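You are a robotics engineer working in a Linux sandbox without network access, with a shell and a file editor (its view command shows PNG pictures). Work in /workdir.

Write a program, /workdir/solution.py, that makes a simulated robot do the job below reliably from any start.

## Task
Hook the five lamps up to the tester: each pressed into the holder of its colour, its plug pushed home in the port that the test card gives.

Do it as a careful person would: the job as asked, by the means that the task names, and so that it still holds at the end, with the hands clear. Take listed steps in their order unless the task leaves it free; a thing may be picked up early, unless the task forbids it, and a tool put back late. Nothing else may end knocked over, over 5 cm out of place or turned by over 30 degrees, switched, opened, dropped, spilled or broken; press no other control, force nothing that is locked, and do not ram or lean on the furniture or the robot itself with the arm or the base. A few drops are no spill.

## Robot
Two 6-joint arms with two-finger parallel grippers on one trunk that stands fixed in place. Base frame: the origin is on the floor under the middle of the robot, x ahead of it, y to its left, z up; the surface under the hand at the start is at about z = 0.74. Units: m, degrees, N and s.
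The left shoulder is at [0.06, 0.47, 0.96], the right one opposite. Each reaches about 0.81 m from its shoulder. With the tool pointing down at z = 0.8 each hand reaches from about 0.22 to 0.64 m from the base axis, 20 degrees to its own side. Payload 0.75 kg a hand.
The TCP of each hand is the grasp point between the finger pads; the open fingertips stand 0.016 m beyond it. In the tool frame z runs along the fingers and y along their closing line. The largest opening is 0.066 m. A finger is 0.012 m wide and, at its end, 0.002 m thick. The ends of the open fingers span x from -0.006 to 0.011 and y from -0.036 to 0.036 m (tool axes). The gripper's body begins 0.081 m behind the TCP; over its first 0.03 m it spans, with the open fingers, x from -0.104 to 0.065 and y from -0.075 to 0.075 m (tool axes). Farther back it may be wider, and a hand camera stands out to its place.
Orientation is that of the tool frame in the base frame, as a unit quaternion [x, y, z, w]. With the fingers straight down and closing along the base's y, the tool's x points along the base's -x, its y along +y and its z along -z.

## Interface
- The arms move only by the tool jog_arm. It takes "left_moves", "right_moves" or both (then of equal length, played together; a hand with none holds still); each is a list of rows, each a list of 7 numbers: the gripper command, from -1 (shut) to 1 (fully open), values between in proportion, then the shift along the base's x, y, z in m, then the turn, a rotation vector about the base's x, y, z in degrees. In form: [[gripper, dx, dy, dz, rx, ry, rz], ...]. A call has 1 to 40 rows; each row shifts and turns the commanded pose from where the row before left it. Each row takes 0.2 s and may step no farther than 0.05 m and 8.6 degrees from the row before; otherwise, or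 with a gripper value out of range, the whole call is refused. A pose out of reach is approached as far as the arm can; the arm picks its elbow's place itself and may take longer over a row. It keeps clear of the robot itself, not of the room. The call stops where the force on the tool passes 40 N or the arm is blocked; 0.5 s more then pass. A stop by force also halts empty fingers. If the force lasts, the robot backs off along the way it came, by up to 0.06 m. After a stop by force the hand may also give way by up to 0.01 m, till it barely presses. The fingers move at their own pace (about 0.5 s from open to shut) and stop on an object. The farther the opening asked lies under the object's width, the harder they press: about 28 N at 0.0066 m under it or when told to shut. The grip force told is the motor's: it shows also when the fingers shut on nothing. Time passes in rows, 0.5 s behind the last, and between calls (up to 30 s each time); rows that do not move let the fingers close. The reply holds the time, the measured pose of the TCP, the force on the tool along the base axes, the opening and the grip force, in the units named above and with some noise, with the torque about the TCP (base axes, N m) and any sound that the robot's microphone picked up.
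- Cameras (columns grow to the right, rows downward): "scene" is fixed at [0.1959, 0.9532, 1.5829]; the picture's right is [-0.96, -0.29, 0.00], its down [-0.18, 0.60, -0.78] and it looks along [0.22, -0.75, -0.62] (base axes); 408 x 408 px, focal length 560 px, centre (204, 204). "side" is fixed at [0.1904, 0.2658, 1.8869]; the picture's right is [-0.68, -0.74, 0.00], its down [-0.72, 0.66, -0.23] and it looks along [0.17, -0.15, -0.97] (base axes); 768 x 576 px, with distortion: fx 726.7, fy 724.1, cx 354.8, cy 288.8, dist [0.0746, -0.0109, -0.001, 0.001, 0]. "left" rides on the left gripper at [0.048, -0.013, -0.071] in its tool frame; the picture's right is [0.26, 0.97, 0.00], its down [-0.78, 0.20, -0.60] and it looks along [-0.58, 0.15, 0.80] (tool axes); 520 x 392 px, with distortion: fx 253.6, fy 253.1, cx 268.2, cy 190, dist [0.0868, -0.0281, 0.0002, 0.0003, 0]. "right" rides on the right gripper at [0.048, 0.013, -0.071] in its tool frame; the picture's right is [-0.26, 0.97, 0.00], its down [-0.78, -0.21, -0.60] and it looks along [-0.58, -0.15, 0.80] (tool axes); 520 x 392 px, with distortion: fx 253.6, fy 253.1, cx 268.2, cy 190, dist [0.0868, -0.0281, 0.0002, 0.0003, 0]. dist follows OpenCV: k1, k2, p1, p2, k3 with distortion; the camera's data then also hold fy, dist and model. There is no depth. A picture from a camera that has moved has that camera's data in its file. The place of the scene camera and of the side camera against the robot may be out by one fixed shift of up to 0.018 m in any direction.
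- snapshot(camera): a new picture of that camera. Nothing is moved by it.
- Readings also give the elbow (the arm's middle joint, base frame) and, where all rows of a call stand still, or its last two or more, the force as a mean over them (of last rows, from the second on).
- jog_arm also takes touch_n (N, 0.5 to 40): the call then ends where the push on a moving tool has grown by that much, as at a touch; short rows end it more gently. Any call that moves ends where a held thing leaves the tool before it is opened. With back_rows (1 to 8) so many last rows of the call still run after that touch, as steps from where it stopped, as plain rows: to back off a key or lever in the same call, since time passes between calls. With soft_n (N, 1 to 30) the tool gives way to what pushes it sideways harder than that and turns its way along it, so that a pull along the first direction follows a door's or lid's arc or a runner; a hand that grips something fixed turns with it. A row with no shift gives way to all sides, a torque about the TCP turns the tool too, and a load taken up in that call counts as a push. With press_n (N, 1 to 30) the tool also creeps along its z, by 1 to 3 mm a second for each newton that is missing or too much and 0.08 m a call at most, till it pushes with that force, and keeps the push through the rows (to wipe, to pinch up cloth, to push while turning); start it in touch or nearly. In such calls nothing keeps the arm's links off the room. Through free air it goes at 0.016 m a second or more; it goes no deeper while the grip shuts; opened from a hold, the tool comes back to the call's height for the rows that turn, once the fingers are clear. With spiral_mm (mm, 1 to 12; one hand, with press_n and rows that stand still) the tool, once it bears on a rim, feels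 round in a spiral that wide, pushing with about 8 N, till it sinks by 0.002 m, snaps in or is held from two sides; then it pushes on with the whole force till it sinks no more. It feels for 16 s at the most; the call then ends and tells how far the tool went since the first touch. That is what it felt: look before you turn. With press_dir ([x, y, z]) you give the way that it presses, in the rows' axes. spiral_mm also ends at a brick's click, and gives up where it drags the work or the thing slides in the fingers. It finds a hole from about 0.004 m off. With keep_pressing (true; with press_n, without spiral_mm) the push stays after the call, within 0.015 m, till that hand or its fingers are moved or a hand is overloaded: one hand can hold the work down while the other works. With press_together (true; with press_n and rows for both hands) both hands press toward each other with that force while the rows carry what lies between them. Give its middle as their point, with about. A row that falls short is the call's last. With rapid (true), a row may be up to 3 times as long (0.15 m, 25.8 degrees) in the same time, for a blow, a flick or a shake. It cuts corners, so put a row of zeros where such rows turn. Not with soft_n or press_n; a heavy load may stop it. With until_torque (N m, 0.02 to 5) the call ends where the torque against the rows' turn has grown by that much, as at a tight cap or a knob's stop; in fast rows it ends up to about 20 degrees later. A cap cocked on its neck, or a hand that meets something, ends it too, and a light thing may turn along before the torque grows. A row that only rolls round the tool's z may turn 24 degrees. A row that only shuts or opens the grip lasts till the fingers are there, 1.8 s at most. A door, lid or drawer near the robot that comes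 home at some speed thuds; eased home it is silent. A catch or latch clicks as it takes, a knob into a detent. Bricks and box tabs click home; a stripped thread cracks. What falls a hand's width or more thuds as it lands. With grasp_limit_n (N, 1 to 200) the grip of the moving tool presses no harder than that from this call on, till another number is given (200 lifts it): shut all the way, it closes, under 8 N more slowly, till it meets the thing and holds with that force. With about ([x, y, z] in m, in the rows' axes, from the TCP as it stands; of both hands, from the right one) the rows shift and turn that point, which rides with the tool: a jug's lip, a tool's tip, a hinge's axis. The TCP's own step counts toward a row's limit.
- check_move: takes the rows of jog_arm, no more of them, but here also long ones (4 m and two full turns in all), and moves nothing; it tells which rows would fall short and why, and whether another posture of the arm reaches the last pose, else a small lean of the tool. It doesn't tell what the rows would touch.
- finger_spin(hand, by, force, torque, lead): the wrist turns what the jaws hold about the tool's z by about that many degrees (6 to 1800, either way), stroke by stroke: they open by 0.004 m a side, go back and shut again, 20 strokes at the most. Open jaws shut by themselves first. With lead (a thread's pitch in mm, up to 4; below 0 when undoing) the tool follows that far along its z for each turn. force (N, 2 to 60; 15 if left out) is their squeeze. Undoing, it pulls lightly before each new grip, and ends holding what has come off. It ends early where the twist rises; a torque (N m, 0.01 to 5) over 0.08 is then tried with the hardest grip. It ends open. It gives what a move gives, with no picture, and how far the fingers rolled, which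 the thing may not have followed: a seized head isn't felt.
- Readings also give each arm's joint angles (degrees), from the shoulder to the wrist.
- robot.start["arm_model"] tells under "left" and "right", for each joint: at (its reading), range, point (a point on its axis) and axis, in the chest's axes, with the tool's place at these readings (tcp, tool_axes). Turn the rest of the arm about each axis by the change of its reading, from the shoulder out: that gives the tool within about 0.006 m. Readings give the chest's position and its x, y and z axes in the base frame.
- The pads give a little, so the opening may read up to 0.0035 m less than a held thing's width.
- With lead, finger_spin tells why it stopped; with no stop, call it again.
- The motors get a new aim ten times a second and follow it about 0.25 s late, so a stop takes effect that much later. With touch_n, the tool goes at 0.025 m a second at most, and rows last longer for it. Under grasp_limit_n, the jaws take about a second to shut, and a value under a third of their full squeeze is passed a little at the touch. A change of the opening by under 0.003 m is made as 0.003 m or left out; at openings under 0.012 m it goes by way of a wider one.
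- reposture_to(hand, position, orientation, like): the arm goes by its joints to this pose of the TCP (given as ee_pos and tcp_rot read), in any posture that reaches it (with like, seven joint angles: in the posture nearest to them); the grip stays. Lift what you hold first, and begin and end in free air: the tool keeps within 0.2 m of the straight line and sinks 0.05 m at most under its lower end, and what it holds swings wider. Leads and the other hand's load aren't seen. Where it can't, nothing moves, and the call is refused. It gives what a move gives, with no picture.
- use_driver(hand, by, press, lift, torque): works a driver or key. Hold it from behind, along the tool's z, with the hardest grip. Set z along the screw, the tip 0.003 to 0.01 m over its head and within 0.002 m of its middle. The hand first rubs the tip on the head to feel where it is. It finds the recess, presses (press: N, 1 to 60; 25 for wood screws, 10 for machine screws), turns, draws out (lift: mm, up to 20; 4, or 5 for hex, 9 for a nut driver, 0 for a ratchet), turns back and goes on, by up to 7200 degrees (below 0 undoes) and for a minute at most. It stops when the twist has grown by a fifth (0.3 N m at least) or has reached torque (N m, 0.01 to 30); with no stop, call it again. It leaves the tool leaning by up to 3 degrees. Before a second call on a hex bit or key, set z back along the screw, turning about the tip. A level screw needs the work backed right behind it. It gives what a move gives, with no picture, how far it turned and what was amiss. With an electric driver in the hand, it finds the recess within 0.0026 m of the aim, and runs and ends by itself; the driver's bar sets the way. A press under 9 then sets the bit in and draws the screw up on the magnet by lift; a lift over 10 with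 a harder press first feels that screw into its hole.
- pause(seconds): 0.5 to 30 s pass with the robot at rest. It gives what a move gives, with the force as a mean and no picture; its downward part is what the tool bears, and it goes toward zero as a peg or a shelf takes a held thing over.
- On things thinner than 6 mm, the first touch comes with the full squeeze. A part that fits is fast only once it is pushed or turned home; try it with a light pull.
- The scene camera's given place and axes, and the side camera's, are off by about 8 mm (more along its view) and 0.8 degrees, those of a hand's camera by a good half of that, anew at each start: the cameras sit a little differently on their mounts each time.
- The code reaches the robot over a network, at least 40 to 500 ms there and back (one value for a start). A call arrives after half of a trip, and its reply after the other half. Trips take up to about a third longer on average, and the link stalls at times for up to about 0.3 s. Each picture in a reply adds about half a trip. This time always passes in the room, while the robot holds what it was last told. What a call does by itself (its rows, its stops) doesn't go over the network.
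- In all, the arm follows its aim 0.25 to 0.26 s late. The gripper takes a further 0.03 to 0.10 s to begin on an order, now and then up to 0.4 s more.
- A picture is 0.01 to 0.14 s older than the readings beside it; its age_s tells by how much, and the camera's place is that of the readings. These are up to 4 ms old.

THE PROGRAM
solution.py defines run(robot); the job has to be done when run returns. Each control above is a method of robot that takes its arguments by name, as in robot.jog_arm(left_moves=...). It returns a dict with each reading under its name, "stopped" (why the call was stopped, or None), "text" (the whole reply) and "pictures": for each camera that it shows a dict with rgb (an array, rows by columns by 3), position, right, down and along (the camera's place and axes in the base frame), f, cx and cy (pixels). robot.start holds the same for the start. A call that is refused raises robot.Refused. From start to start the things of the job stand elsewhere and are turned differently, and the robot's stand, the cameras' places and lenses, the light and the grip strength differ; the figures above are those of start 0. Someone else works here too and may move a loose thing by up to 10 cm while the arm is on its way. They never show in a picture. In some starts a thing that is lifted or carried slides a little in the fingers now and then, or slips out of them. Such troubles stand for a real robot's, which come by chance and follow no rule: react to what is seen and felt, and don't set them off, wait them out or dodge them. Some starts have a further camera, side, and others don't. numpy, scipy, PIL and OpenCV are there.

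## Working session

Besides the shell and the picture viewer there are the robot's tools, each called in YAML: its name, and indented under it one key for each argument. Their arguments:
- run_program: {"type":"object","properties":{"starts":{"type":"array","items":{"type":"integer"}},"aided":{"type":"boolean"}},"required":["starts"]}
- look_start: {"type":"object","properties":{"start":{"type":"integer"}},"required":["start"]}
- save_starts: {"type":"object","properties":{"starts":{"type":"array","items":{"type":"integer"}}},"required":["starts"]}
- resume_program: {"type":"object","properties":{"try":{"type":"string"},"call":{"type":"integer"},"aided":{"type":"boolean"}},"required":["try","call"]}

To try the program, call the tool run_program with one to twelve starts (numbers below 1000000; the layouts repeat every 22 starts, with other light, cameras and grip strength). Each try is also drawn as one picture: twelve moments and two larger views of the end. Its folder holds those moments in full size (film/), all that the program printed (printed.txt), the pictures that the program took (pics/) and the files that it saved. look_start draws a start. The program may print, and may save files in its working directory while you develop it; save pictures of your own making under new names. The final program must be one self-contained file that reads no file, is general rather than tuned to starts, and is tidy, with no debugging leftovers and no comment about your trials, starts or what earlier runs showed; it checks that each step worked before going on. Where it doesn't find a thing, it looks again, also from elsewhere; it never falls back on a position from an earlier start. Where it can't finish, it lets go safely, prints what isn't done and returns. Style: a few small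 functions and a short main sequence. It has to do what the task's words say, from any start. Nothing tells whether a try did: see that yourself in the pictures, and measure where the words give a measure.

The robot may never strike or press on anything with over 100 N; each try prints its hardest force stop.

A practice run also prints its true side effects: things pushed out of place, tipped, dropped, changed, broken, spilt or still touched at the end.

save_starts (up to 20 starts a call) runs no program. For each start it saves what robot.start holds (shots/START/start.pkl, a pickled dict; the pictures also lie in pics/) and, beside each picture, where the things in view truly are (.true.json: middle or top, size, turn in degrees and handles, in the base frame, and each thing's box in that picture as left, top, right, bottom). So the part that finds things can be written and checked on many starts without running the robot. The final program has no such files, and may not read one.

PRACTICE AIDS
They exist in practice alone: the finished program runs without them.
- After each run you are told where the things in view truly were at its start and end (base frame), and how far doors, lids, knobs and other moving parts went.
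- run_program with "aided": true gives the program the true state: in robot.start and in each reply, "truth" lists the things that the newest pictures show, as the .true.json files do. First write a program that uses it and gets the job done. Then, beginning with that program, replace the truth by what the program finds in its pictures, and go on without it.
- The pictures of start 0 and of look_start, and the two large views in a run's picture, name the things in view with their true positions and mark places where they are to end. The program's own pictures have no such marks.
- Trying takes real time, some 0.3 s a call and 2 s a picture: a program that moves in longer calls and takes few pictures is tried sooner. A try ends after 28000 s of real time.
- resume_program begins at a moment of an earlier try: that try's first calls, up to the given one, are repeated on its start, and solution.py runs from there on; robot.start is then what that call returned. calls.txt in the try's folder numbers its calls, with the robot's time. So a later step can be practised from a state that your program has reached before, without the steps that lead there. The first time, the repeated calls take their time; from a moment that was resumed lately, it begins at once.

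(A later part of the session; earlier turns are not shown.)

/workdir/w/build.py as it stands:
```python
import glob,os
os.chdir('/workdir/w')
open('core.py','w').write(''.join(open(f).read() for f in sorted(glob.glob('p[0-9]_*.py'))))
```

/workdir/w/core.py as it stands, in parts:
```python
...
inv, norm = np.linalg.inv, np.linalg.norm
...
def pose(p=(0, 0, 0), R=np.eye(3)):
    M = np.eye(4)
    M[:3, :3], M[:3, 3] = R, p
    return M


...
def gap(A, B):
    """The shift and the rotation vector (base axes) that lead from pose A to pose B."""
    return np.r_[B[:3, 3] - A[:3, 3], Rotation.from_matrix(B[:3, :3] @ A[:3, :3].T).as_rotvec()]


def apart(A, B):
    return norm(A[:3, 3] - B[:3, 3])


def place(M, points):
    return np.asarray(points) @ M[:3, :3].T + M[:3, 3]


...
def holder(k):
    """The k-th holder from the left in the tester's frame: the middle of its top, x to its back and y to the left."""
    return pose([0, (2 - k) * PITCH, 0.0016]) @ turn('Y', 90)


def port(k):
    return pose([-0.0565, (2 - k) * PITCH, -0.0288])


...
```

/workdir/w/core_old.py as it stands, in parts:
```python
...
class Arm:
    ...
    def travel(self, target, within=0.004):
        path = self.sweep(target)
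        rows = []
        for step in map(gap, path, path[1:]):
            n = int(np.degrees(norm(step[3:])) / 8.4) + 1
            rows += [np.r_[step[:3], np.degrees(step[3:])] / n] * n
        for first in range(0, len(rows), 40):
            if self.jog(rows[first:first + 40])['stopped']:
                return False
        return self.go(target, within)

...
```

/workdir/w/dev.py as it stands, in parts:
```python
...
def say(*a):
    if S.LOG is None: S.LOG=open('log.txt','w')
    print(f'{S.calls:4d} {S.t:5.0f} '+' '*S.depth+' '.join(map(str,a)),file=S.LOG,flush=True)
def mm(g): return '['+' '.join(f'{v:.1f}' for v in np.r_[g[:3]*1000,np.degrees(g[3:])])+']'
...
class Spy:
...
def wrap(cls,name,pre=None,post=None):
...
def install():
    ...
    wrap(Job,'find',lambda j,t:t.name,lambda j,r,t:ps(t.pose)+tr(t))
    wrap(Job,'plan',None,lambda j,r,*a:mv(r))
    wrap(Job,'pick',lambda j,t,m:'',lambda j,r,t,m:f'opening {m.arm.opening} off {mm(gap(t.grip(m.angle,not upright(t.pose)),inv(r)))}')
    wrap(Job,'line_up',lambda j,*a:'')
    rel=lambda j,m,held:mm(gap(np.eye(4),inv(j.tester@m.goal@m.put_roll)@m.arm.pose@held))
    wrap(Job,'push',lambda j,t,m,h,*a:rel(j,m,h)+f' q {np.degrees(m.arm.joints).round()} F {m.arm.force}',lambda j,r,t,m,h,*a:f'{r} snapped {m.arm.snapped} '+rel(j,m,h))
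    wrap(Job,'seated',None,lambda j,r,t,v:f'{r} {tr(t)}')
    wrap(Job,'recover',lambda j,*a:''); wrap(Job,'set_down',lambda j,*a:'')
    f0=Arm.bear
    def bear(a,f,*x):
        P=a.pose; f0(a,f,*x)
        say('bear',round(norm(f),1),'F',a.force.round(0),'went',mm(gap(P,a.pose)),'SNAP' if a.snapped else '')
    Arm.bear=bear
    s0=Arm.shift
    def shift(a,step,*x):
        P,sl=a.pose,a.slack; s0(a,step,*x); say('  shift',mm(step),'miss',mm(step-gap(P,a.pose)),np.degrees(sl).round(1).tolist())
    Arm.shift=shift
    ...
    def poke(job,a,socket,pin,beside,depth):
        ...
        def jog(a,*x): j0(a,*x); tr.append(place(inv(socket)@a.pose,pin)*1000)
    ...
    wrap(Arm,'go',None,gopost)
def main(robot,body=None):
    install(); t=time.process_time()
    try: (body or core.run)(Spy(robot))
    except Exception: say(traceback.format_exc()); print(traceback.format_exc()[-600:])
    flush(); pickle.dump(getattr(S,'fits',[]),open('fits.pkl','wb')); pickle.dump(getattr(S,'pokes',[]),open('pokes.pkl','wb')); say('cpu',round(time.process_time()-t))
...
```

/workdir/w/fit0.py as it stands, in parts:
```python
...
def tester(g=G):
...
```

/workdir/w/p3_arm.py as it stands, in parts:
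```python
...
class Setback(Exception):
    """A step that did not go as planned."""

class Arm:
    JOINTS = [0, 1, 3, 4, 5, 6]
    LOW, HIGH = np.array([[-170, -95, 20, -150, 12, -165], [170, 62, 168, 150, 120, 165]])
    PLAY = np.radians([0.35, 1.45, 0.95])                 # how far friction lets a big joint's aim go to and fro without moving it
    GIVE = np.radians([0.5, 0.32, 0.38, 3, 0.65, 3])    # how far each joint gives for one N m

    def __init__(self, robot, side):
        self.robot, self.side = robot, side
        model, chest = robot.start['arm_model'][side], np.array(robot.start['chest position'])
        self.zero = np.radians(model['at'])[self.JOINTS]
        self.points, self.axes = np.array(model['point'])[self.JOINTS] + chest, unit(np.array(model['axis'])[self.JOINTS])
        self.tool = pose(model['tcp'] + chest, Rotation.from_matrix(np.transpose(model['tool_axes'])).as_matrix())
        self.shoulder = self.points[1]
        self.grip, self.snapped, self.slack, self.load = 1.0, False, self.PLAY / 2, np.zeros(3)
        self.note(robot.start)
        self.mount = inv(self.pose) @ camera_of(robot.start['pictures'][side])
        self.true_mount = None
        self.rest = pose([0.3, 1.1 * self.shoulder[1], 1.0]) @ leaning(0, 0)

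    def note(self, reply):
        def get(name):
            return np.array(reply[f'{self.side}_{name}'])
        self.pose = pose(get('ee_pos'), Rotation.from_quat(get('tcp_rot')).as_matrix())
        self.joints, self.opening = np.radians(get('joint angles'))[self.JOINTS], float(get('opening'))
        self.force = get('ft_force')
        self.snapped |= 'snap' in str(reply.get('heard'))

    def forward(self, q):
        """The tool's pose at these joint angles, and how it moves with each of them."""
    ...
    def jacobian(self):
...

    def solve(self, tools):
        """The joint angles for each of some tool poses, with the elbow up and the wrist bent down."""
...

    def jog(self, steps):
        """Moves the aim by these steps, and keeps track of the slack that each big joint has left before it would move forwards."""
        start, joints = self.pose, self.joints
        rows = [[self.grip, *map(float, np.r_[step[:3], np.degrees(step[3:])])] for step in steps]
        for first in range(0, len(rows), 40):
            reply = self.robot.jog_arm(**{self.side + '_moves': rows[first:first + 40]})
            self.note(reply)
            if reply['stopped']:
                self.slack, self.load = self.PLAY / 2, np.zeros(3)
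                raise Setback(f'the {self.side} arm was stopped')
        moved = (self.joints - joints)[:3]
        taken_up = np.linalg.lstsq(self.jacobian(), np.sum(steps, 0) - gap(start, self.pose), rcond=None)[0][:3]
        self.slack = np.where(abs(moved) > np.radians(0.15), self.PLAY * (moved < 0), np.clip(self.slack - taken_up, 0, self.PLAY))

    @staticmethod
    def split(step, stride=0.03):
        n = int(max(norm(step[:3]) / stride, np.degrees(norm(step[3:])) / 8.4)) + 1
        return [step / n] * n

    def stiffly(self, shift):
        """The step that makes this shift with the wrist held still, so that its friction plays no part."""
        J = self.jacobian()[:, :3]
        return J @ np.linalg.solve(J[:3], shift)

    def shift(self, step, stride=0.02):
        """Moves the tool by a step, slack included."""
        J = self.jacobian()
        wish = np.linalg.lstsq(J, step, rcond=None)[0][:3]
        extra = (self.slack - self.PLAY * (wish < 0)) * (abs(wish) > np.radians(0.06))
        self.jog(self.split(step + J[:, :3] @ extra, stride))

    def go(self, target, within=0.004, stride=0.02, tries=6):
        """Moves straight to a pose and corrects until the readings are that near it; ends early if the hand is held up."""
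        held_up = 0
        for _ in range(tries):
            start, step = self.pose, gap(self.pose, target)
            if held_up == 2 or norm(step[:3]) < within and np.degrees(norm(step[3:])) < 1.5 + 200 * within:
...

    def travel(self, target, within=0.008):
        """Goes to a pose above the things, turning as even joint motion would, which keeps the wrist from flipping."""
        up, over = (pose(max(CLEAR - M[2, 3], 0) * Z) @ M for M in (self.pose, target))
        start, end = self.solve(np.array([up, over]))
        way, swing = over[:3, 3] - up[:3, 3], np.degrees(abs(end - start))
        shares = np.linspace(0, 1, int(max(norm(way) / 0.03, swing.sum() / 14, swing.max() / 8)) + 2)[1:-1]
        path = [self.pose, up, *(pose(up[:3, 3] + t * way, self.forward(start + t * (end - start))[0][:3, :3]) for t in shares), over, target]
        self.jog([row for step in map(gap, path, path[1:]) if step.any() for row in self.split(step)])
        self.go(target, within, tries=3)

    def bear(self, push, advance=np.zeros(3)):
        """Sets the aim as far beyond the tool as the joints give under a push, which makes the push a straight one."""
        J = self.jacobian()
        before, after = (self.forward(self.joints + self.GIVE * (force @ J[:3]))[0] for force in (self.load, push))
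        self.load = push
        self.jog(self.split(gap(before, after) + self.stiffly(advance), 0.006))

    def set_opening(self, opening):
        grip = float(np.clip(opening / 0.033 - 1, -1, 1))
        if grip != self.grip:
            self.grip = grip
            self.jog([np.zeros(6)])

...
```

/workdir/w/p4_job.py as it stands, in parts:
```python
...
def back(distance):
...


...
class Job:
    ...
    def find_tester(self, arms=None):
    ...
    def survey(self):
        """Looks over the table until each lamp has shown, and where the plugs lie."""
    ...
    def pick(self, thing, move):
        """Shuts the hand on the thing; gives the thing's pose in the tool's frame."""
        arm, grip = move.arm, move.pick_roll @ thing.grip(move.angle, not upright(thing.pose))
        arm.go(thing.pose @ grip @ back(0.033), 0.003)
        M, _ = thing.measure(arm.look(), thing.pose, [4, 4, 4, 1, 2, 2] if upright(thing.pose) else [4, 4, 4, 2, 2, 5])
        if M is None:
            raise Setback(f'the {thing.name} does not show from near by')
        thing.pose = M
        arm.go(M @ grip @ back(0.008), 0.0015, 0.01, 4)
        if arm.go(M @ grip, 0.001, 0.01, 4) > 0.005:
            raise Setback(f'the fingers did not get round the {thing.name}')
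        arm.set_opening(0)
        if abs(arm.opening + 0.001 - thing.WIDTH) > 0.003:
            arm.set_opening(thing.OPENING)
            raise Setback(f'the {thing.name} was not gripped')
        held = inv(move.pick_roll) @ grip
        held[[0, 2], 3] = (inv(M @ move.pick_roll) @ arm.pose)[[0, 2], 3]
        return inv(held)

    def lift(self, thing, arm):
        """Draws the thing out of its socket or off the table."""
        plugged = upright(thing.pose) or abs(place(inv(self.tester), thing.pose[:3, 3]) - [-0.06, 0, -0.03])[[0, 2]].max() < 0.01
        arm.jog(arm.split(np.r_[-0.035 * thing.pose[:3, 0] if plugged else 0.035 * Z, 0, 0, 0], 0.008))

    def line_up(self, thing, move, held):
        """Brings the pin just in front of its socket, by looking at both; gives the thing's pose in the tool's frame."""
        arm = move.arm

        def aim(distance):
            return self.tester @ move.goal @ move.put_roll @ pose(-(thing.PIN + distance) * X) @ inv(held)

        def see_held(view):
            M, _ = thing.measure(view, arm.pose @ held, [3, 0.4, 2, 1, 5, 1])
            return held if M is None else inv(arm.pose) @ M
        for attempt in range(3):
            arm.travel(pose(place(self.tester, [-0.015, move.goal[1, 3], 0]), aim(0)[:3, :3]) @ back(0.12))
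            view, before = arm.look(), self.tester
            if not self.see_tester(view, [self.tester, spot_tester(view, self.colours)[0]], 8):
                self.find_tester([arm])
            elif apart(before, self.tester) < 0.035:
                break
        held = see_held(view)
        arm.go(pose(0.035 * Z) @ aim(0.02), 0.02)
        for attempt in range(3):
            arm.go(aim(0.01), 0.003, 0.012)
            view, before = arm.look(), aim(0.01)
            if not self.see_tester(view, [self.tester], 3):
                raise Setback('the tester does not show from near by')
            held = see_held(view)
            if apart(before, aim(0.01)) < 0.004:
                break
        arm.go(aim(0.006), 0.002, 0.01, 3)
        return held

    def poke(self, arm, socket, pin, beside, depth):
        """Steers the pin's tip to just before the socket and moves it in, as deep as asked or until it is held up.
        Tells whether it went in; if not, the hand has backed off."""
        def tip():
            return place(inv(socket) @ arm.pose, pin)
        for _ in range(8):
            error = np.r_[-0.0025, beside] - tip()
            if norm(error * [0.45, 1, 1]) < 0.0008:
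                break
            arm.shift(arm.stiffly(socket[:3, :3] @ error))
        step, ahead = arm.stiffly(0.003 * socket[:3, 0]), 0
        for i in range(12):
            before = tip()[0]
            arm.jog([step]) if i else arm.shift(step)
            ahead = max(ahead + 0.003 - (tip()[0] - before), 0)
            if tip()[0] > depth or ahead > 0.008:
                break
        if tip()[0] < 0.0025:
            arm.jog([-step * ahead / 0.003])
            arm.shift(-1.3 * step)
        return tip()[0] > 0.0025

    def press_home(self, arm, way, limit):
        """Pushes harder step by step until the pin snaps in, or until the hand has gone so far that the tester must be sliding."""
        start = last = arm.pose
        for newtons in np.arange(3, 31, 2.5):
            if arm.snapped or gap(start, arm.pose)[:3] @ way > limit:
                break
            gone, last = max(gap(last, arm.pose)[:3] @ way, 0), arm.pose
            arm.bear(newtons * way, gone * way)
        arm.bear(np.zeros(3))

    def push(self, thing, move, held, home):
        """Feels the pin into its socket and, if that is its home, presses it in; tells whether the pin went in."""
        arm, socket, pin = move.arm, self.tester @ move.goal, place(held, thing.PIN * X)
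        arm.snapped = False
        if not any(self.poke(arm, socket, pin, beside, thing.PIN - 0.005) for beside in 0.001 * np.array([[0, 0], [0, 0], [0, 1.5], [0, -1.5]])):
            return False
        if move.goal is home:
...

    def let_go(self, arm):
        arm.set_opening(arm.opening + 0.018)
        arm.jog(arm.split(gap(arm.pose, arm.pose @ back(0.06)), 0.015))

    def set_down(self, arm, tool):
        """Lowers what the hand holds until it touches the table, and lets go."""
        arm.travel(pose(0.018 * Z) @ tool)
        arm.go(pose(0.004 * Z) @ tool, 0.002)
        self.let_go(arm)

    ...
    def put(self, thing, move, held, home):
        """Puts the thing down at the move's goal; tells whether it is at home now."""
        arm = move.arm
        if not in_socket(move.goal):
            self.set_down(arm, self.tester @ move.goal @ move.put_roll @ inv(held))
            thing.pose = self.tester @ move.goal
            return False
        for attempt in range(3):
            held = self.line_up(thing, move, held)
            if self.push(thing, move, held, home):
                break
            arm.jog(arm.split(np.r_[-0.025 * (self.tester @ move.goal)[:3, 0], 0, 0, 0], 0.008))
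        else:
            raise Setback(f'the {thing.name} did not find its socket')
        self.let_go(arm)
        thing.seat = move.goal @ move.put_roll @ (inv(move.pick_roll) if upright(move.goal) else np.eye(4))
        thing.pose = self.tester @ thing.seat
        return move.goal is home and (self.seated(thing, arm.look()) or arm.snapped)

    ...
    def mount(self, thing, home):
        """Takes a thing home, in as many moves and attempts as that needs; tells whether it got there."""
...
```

```bash
cd /workdir && cp -r w w_old5 2>/dev/null; python3 - <<'E'
import re
s=open('w/p3_arm.py').read()
a=s.index("    def jog(self, steps):"); b=s.index("    def travel(self")
s=s[:a]+'''    def jog(self, steps):
        """Moves the aim by these steps: shifts, or shifts and turns."""
        rows = [[self.grip, *map(float, np.r_[step[:3], np.degrees(step[3:]), np.zeros(6 - len(step))])] for step in steps]
        for first in range(0, len(rows), 40):
            reply = self.robot.jog_arm(**{self.side + '_moves': rows[first:first + 40]})
            self.note(reply)
            if reply['stopped']:
                raise Setback(f'the {self.side} arm was stopped')

    def go(self, target, within=0.01):
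        for _ in range(3):
            step = gap(self.pose, target)
            if norm(step[:3]) > within or np.degrees(norm(step[3:])) > 4:
                self.jog(split(step))

    def run_up(self, way, straight):
        """Shifts that take up the play of each big joint in the sense in which it turns along the way, and then go straight along it."""
        turns = inv(self.jacobian())[:3, :3]
        rate = turns @ way
        sweep = np.linalg.solve(turns, np.sign(rate) * np.maximum(self.PLAY - straight * abs(rate), 0.004 * abs(rate)))
        return split(sweep) + split(straight * way, 0.006)[1:] + [straight / len(split(straight * way, 0.006)) * way]

    def step(self, step, run_up):
        """Makes a step by way of a run-up. After the same run-up the joints' friction leaves the tool the same way off its aim."""
        self.jog(split(step - np.r_[sum(run_up), np.zeros(len(step) - 3)]) + [0 * X] + run_up)

    def land(self, target, run_up, within):
        """Goes to a pose with some precision. Small turns are left out, because the arm makes them in jumps."""
        for _ in range(4):
            step = gap(self.pose, target)
            turned = np.degrees(norm(step[3:])) > 1.5
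            if turned or norm(step[:3]) > within:
                self.step(step if turned else step[:3], run_up)
        return apart(self.pose, target)

'''+s[b:]
a=s.index("    def bear(self"); b=s.index("    def set_opening")
s=s[:a]+'''    def give(self, push):
        """How far the joints give under a push; an aim that far beyond the tool makes the push a straight one."""
        tool, J = self.forward(self.joints)
        return gap(tool, self.forward(self.joints + self.GIVE * (push @ J[:3]))[0])

'''+s[b:]
s=s.replace("self.split(","split(").replace("self.go(target, within, tries=3)","self.go(target, within)").replace("def travel(self, target, within=0.008)","def travel(self, target, within=0.015)")
s=s.replace("return split(sweep) + split(straight * way, 0.006)[1:] + [straight / len(split(straight * way, 0.006)) * way]","return split(sweep) + split(straight * way, 0.005)")
s=s.replace('''class Arm:
''','''def split(step, stride=0.03):
    n = int(max(norm(step[:3]) / stride, np.degrees(norm(step[3:])) / 8.4)) + 1
    return [step / n] * n


class Arm:
''')
s=s.replace("PLAY = np.radians([0.35, 1.45, 0.95])                 # how","PLAY = np.radians([0.9, 2.2, 1.1])                  # how")
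s=s.replace("self.grip, self.snapped, self.slack, self.load = 1.0, False, self.PLAY / 2, np.zeros(3)","self.grip, self.snapped = 1.0, False")
open('w/p3_arm.py','w').write(s)

s=open('w/p4_job.py').read()
s=s.replace("arm.split(","split(")
s=s.replace('''        arm.go(thing.pose @ grip @ back(0.033), 0.003)
''','''        run_up = arm.run_up((thing.pose @ grip)[:3, 2], 0.014)
        arm.land(thing.pose @ grip @ back(0.033), run_up, 0.006)
''').replace('''        arm.go(M @ grip @ back(0.008), 0.0015, 0.01, 4)
        if arm.go(M @ grip, 0.001, 0.01, 4) > 0.005:''','''        if arm.land(M @ grip, run_up, 0.0018) > 0.005:''')
s=s.replace('''        arm.jog(split(np.r_[-0.035 * thing.pose[:3, 0] if plugged else 0.035 * Z, 0, 0, 0], 0.008))''','''        arm.jog(split(-0.045 * thing.pose[:3, 0] if plugged else 0.045 * Z, 0.008))''')
s=s.replace('''        arm.go(pose(0.035 * Z) @ aim(0.02), 0.02)
        for attempt in range(3):
            arm.go(aim(0.01), 0.003, 0.012)
''','''        arm.go(pose(0.035 * Z) @ aim(0.02), 0.02)
        run_up = arm.run_up((self.tester @ move.goal)[:3, 0], 0.006)
        for attempt in range(3):
            arm.land(aim(0.01), run_up, 0.003)
''').replace('''        arm.go(aim(0.006), 0.002, 0.01, 3)
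        return held
''','''        return held, run_up
''').replace('''            held = self.line_up(thing, move, held)
            if self.push(thing, move, held, home):''','''            held, run_up = self.line_up(thing, move, held)
            if self.push(thing, move, held, home, run_up):''').replace("split(np.r_[-0.025 * (self.tester @ move.goal)[:3, 0], 0, 0, 0], 0.008)","split(-0.025 * (self.tester @ move.goal)[:3, 0], 0.008)")
s=s.replace("arm.go(pose(0.004 * Z) @ tool, 0.002)","arm.land(pose(0.004 * Z) @ tool, arm.run_up(-Z, 0.006), 0.003)")
a=s.index("    def poke(self"); b=s.index("    def let_go")
s=s[:a]+'''    def press_home(self, arm, way, limit):
        """Pushes harder step by step until the pin snaps in, or until the hand has gone so far that the tester must be sliding."""
        start = last = arm.pose
        load = 0
        for newtons in np.arange(3, 31, 2.5):
            if arm.snapped or gap(start, arm.pose)[:3] @ way > limit:
                break
            gone, last = max(gap(last, arm.pose)[:3] @ way, 0), arm.pose
            arm.jog(split(arm.give(newtons * way) - arm.give(load * way) + np.r_[gone * way, 0, 0, 0], 0.006))
            load = newtons
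        arm.jog(split(-arm.give(load * way), 0.006))

    def push(self, thing, move, held, home, run_up):
        pass

'''+s[b:]
open('w/p4_job.py','w').write(s)

s=open('w/dev.py').read()
a=s.index("    f0=Arm.bear"); b=s.index("def main(")
s=s[:a]+'''    wrap(Arm,'land',None,lambda a,r,M,ru,w: f'off {mm(gap(a.pose,M))}')
'''+s[b:]
open('w/dev.py','w').write(s)
E
cat > solution.py <<'E'
import sys; sys.path.insert(0,'/workdir/w')
import dev,pickle
from dev import *
DATA=[]
def push(job,thing,move,held,home,run_up):
    arm,socket,pin=move.arm,job.tester@move.goal,place(held,thing.PIN*X); way=socket[:3,0]
    tip=lambda:place(inv(socket)@arm.pose,pin)
    at=tip(); arm.snapped=False
    ring=[[r*np.cos(t),r*np.sin(t)] for r,n in ((1.5,6),(3,8)) for t in np.arange(n)*2*np.pi/n]
    best=None
    for i,beside in enumerate(0.001*np.array([[0,0]]+ring+[[0,0]]*6)):
        want=np.r_[-.002,beside+(best if i>14 and best is not None else 0)]
        for n in range(3):
            arm.step(socket[:3,:3]@(want-at),run_up); miss=tip()-want
            at=want+miss*(1 if norm(miss)>.0015 else .5)
            if norm(miss)<.0013: break
        tr=[tip()]; steps=split(.008*way,.003); arm.jog(steps); tr.append(tip())
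        for f in (3.5,3.5):
            if tip()[0]>.0065 or f and len(tr)>2 and tip()[0]>.0045: break
            s=split(arm.give(f*way),.006); arm.jog(s); steps+=s; tr.append(tip())
        say('poke',(beside*1e3).round(1),n+1,' '.join('({:.1f} {:.1f} {:.1f})'.format(*t*1e3) for t in tr),'SNAP'*arm.snapped)
        if tip()[0]>.0045 and best is None: best=tip()[1:]
        if arm.snapped or i>14 and tip()[0]>.0045: break
        arm.jog(split(-sum(np.r_[s,np.zeros(6-len(s))] for s in steps)-np.r_[.012*way,0,0,0],.012)); at=at-.012*X
    else: return False
    if not arm.snapped: job.press_home(arm,way,thing.PIN+.008-tip()[0])
    say('end',(tip()*1e3).round(1)); return True
Job.push=push
def body(robot):
    job=Job(robot); job.find_tester(); job.survey()
    c='orange'; job.mount(job.lamps[c],holder(0)); job.mount(job.plugs[c],port(2))
def run(robot): dev.main(robot,body)
E
python3 w/build.py && cd w && python3 -c "import core"
```

```text
(no output)
```

run_program:
  starts: [3,10]
  aided: true

```text
start 3: the program ran to its end; ended at 701 s after 513 calls; force stops 0; side effects: none; picture: runs/026_start3/film.png
truly, at the start (base frame, m): orange lamp lead middle [0.401, 0.196, 0.747]; orange plate lamp middle [0.527, 0.258, 0.774], turned -85.0 degrees; orange lamp plug middle [0.374, 0.044, 0.746], turned -87.0 degrees; red lamp lead middle [0.394, -0.197, 0.747]; red plate lamp middle [0.542, -0.242, 0.774], turned -98.0 degrees; red lamp plug middle [0.339, -0.068, 0.746], turned -105.0 degrees; white lamp lead middle [0.353, 0.346, 0.747]; white plate lamp middle [0.518, 0.367, 0.774], turned -85.0 degrees; white lamp plug middle [0.246, 0.254, 0.746], turned 67.0 degrees; blue lamp lead middle [0.371, -0.267, 0.747]; blue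 plate lamp middle [0.535, -0.297, 0.774], turned -98.0 degrees; blue lamp plug middle [0.27, -0.169, 0.746], turned 115.0 degrees; green lamp lead middle [0.372, 0.275, 0.747]; green plate lamp middle [0.522, 0.313, 0.774], turned -85.0 degrees; green lamp plug middle [0.31, 0.149, 0.746], turned -78.0 degrees; lamp tester middle [0.521, -0.002, 0.768], turned -107.0 degrees
truly, at the end (base frame, m): orange lamp lead middle [0.432, 0.099, 0.766]; orange plate lamp middle [0.551, 0.089, 0.807], turned -107.0 degrees; orange lamp plug middle [0.457, 0.017, 0.767], turned 140.0 degrees; red lamp lead middle [0.394, -0.197, 0.747]; red plate lamp middle [0.542, -0.242, 0.774], turned -98.0 degrees; red lamp plug middle [0.339, -0.068, 0.746], turned -105.0 degrees; white lamp lead middle [0.353, 0.346, 0.747]; white plate lamp middle [0.517, 0.368, 0.774], turned -86.0 degrees; white lamp plug middle [0.246, 0.254, 0.746], turned 67.0 degrees; blue lamp lead middle [0.371, -0.267, 0.747]; blue plate lamp middle [0.535, -0.297, 0.774], turned -98.0 degrees; blue lamp plug middle [0.27, -0.169, 0.746], turned 115.0 degrees; green lamp lead middle [0.371, 0.276, 0.747]; green plate lamp middle [0.521, 0.313, 0.774], turned -86.0 degrees; green lamp plug middle [0.31, 0.149, 0.746], turned -65.0 degrees; lamp tester middle [0.523, -0.003, 0.768], turned -107.0 degrees

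start 10: the program ran to its end; ended at 1035 s after 676 calls; force stops 0; side effects: none; picture: runs/026_start10/film.png
truly, at the start (base frame, m): orange lamp lead middle [0.411, -0.034, 0.747]; orange plate lamp middle [0.543, 0.016, 0.774], turned -91.0 degrees; orange lamp plug middle [0.369, -0.182, 0.746], turned -92.0 degrees; red lamp lead middle [0.468, -0.357, 0.747]; red plate lamp middle [0.623, -0.36, 0.774], turned -82.0 degrees; red lamp plug middle [0.38, -0.248, 0.746], turned -89.0 degrees; white lamp lead middle [0.378, 0.121, 0.747]; white plate lamp middle [0.545, 0.126, 0.774], turned -91.0 degrees; white lamp plug middle [0.263, 0.04, 0.746], turned 61.0 degrees; blue lamp lead middle [0.466, -0.43, 0.747]; blue plate lamp middle [0.631, -0.414, 0.774], turned -82.0 degrees; blue lamp plug middle [0.341, -0.364, 0.746], turned 131.0 degrees; green lamp lead middle [0.39, 0.048, 0.747]; green plate lamp middle [0.544, 0.071, 0.774], turned -91.0 degrees; green lamp plug middle [0.316, -0.071, 0.746], turned -83.0 degrees; lamp rack middle [0.544, 0.071, 0.751], turned -91.0 degrees
truly, at the end (base frame, m): orange lamp lead middle [0.351, -0.225, 0.76]; orange plate lamp middle [0.305, -0.228, 0.751], turned -130.0 degrees; orange lamp plug middle [0.424, -0.161, 0.767], turned 86.0 degrees; red lamp lead middle [0.468, -0.357, 0.747]; red plate lamp middle [0.623, -0.36, 0.774], turned -82.0 degrees; red lamp plug middle [0.38, -0.248, 0.746], turned 71.0 degrees; white lamp lead middle [0.379, 0.12, 0.747]; white plate lamp middle [0.545, 0.122, 0.774], turned -93.0 degrees; white lamp plug middle [0.263, 0.04, 0.746], turned 61.0 degrees; blue lamp lead middle [0.466, -0.43, 0.747]; blue plate lamp middle [0.631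, -0.414, 0.774], turned -82.0 degrees; blue lamp plug middle [0.341, -0.364, 0.746], turned 131.0 degrees; green lamp lead middle [0.39, 0.048, 0.747]; green plate lamp middle [0.542, 0.067, 0.774], turned -93.0 degrees; green lamp plug middle [0.316, -0.071, 0.746], turned -84.0 degrees; lamp tester middle [0.496, -0.167, 0.768], turned -96.0 degrees
truly, parts that move: brown kit mailer right front ear turns from 90 (shut) to 0 (open) degrees: -0 at the start, -0 to -0 on the way, -0 at the end
the orange lamp did not find its socket; trying again
the orange lamp is not where it was; trying again
the orange lamp is not where it was; trying again
the orange lamp is not where it was; trying again
the orange lamp is not where it was; trying again
```

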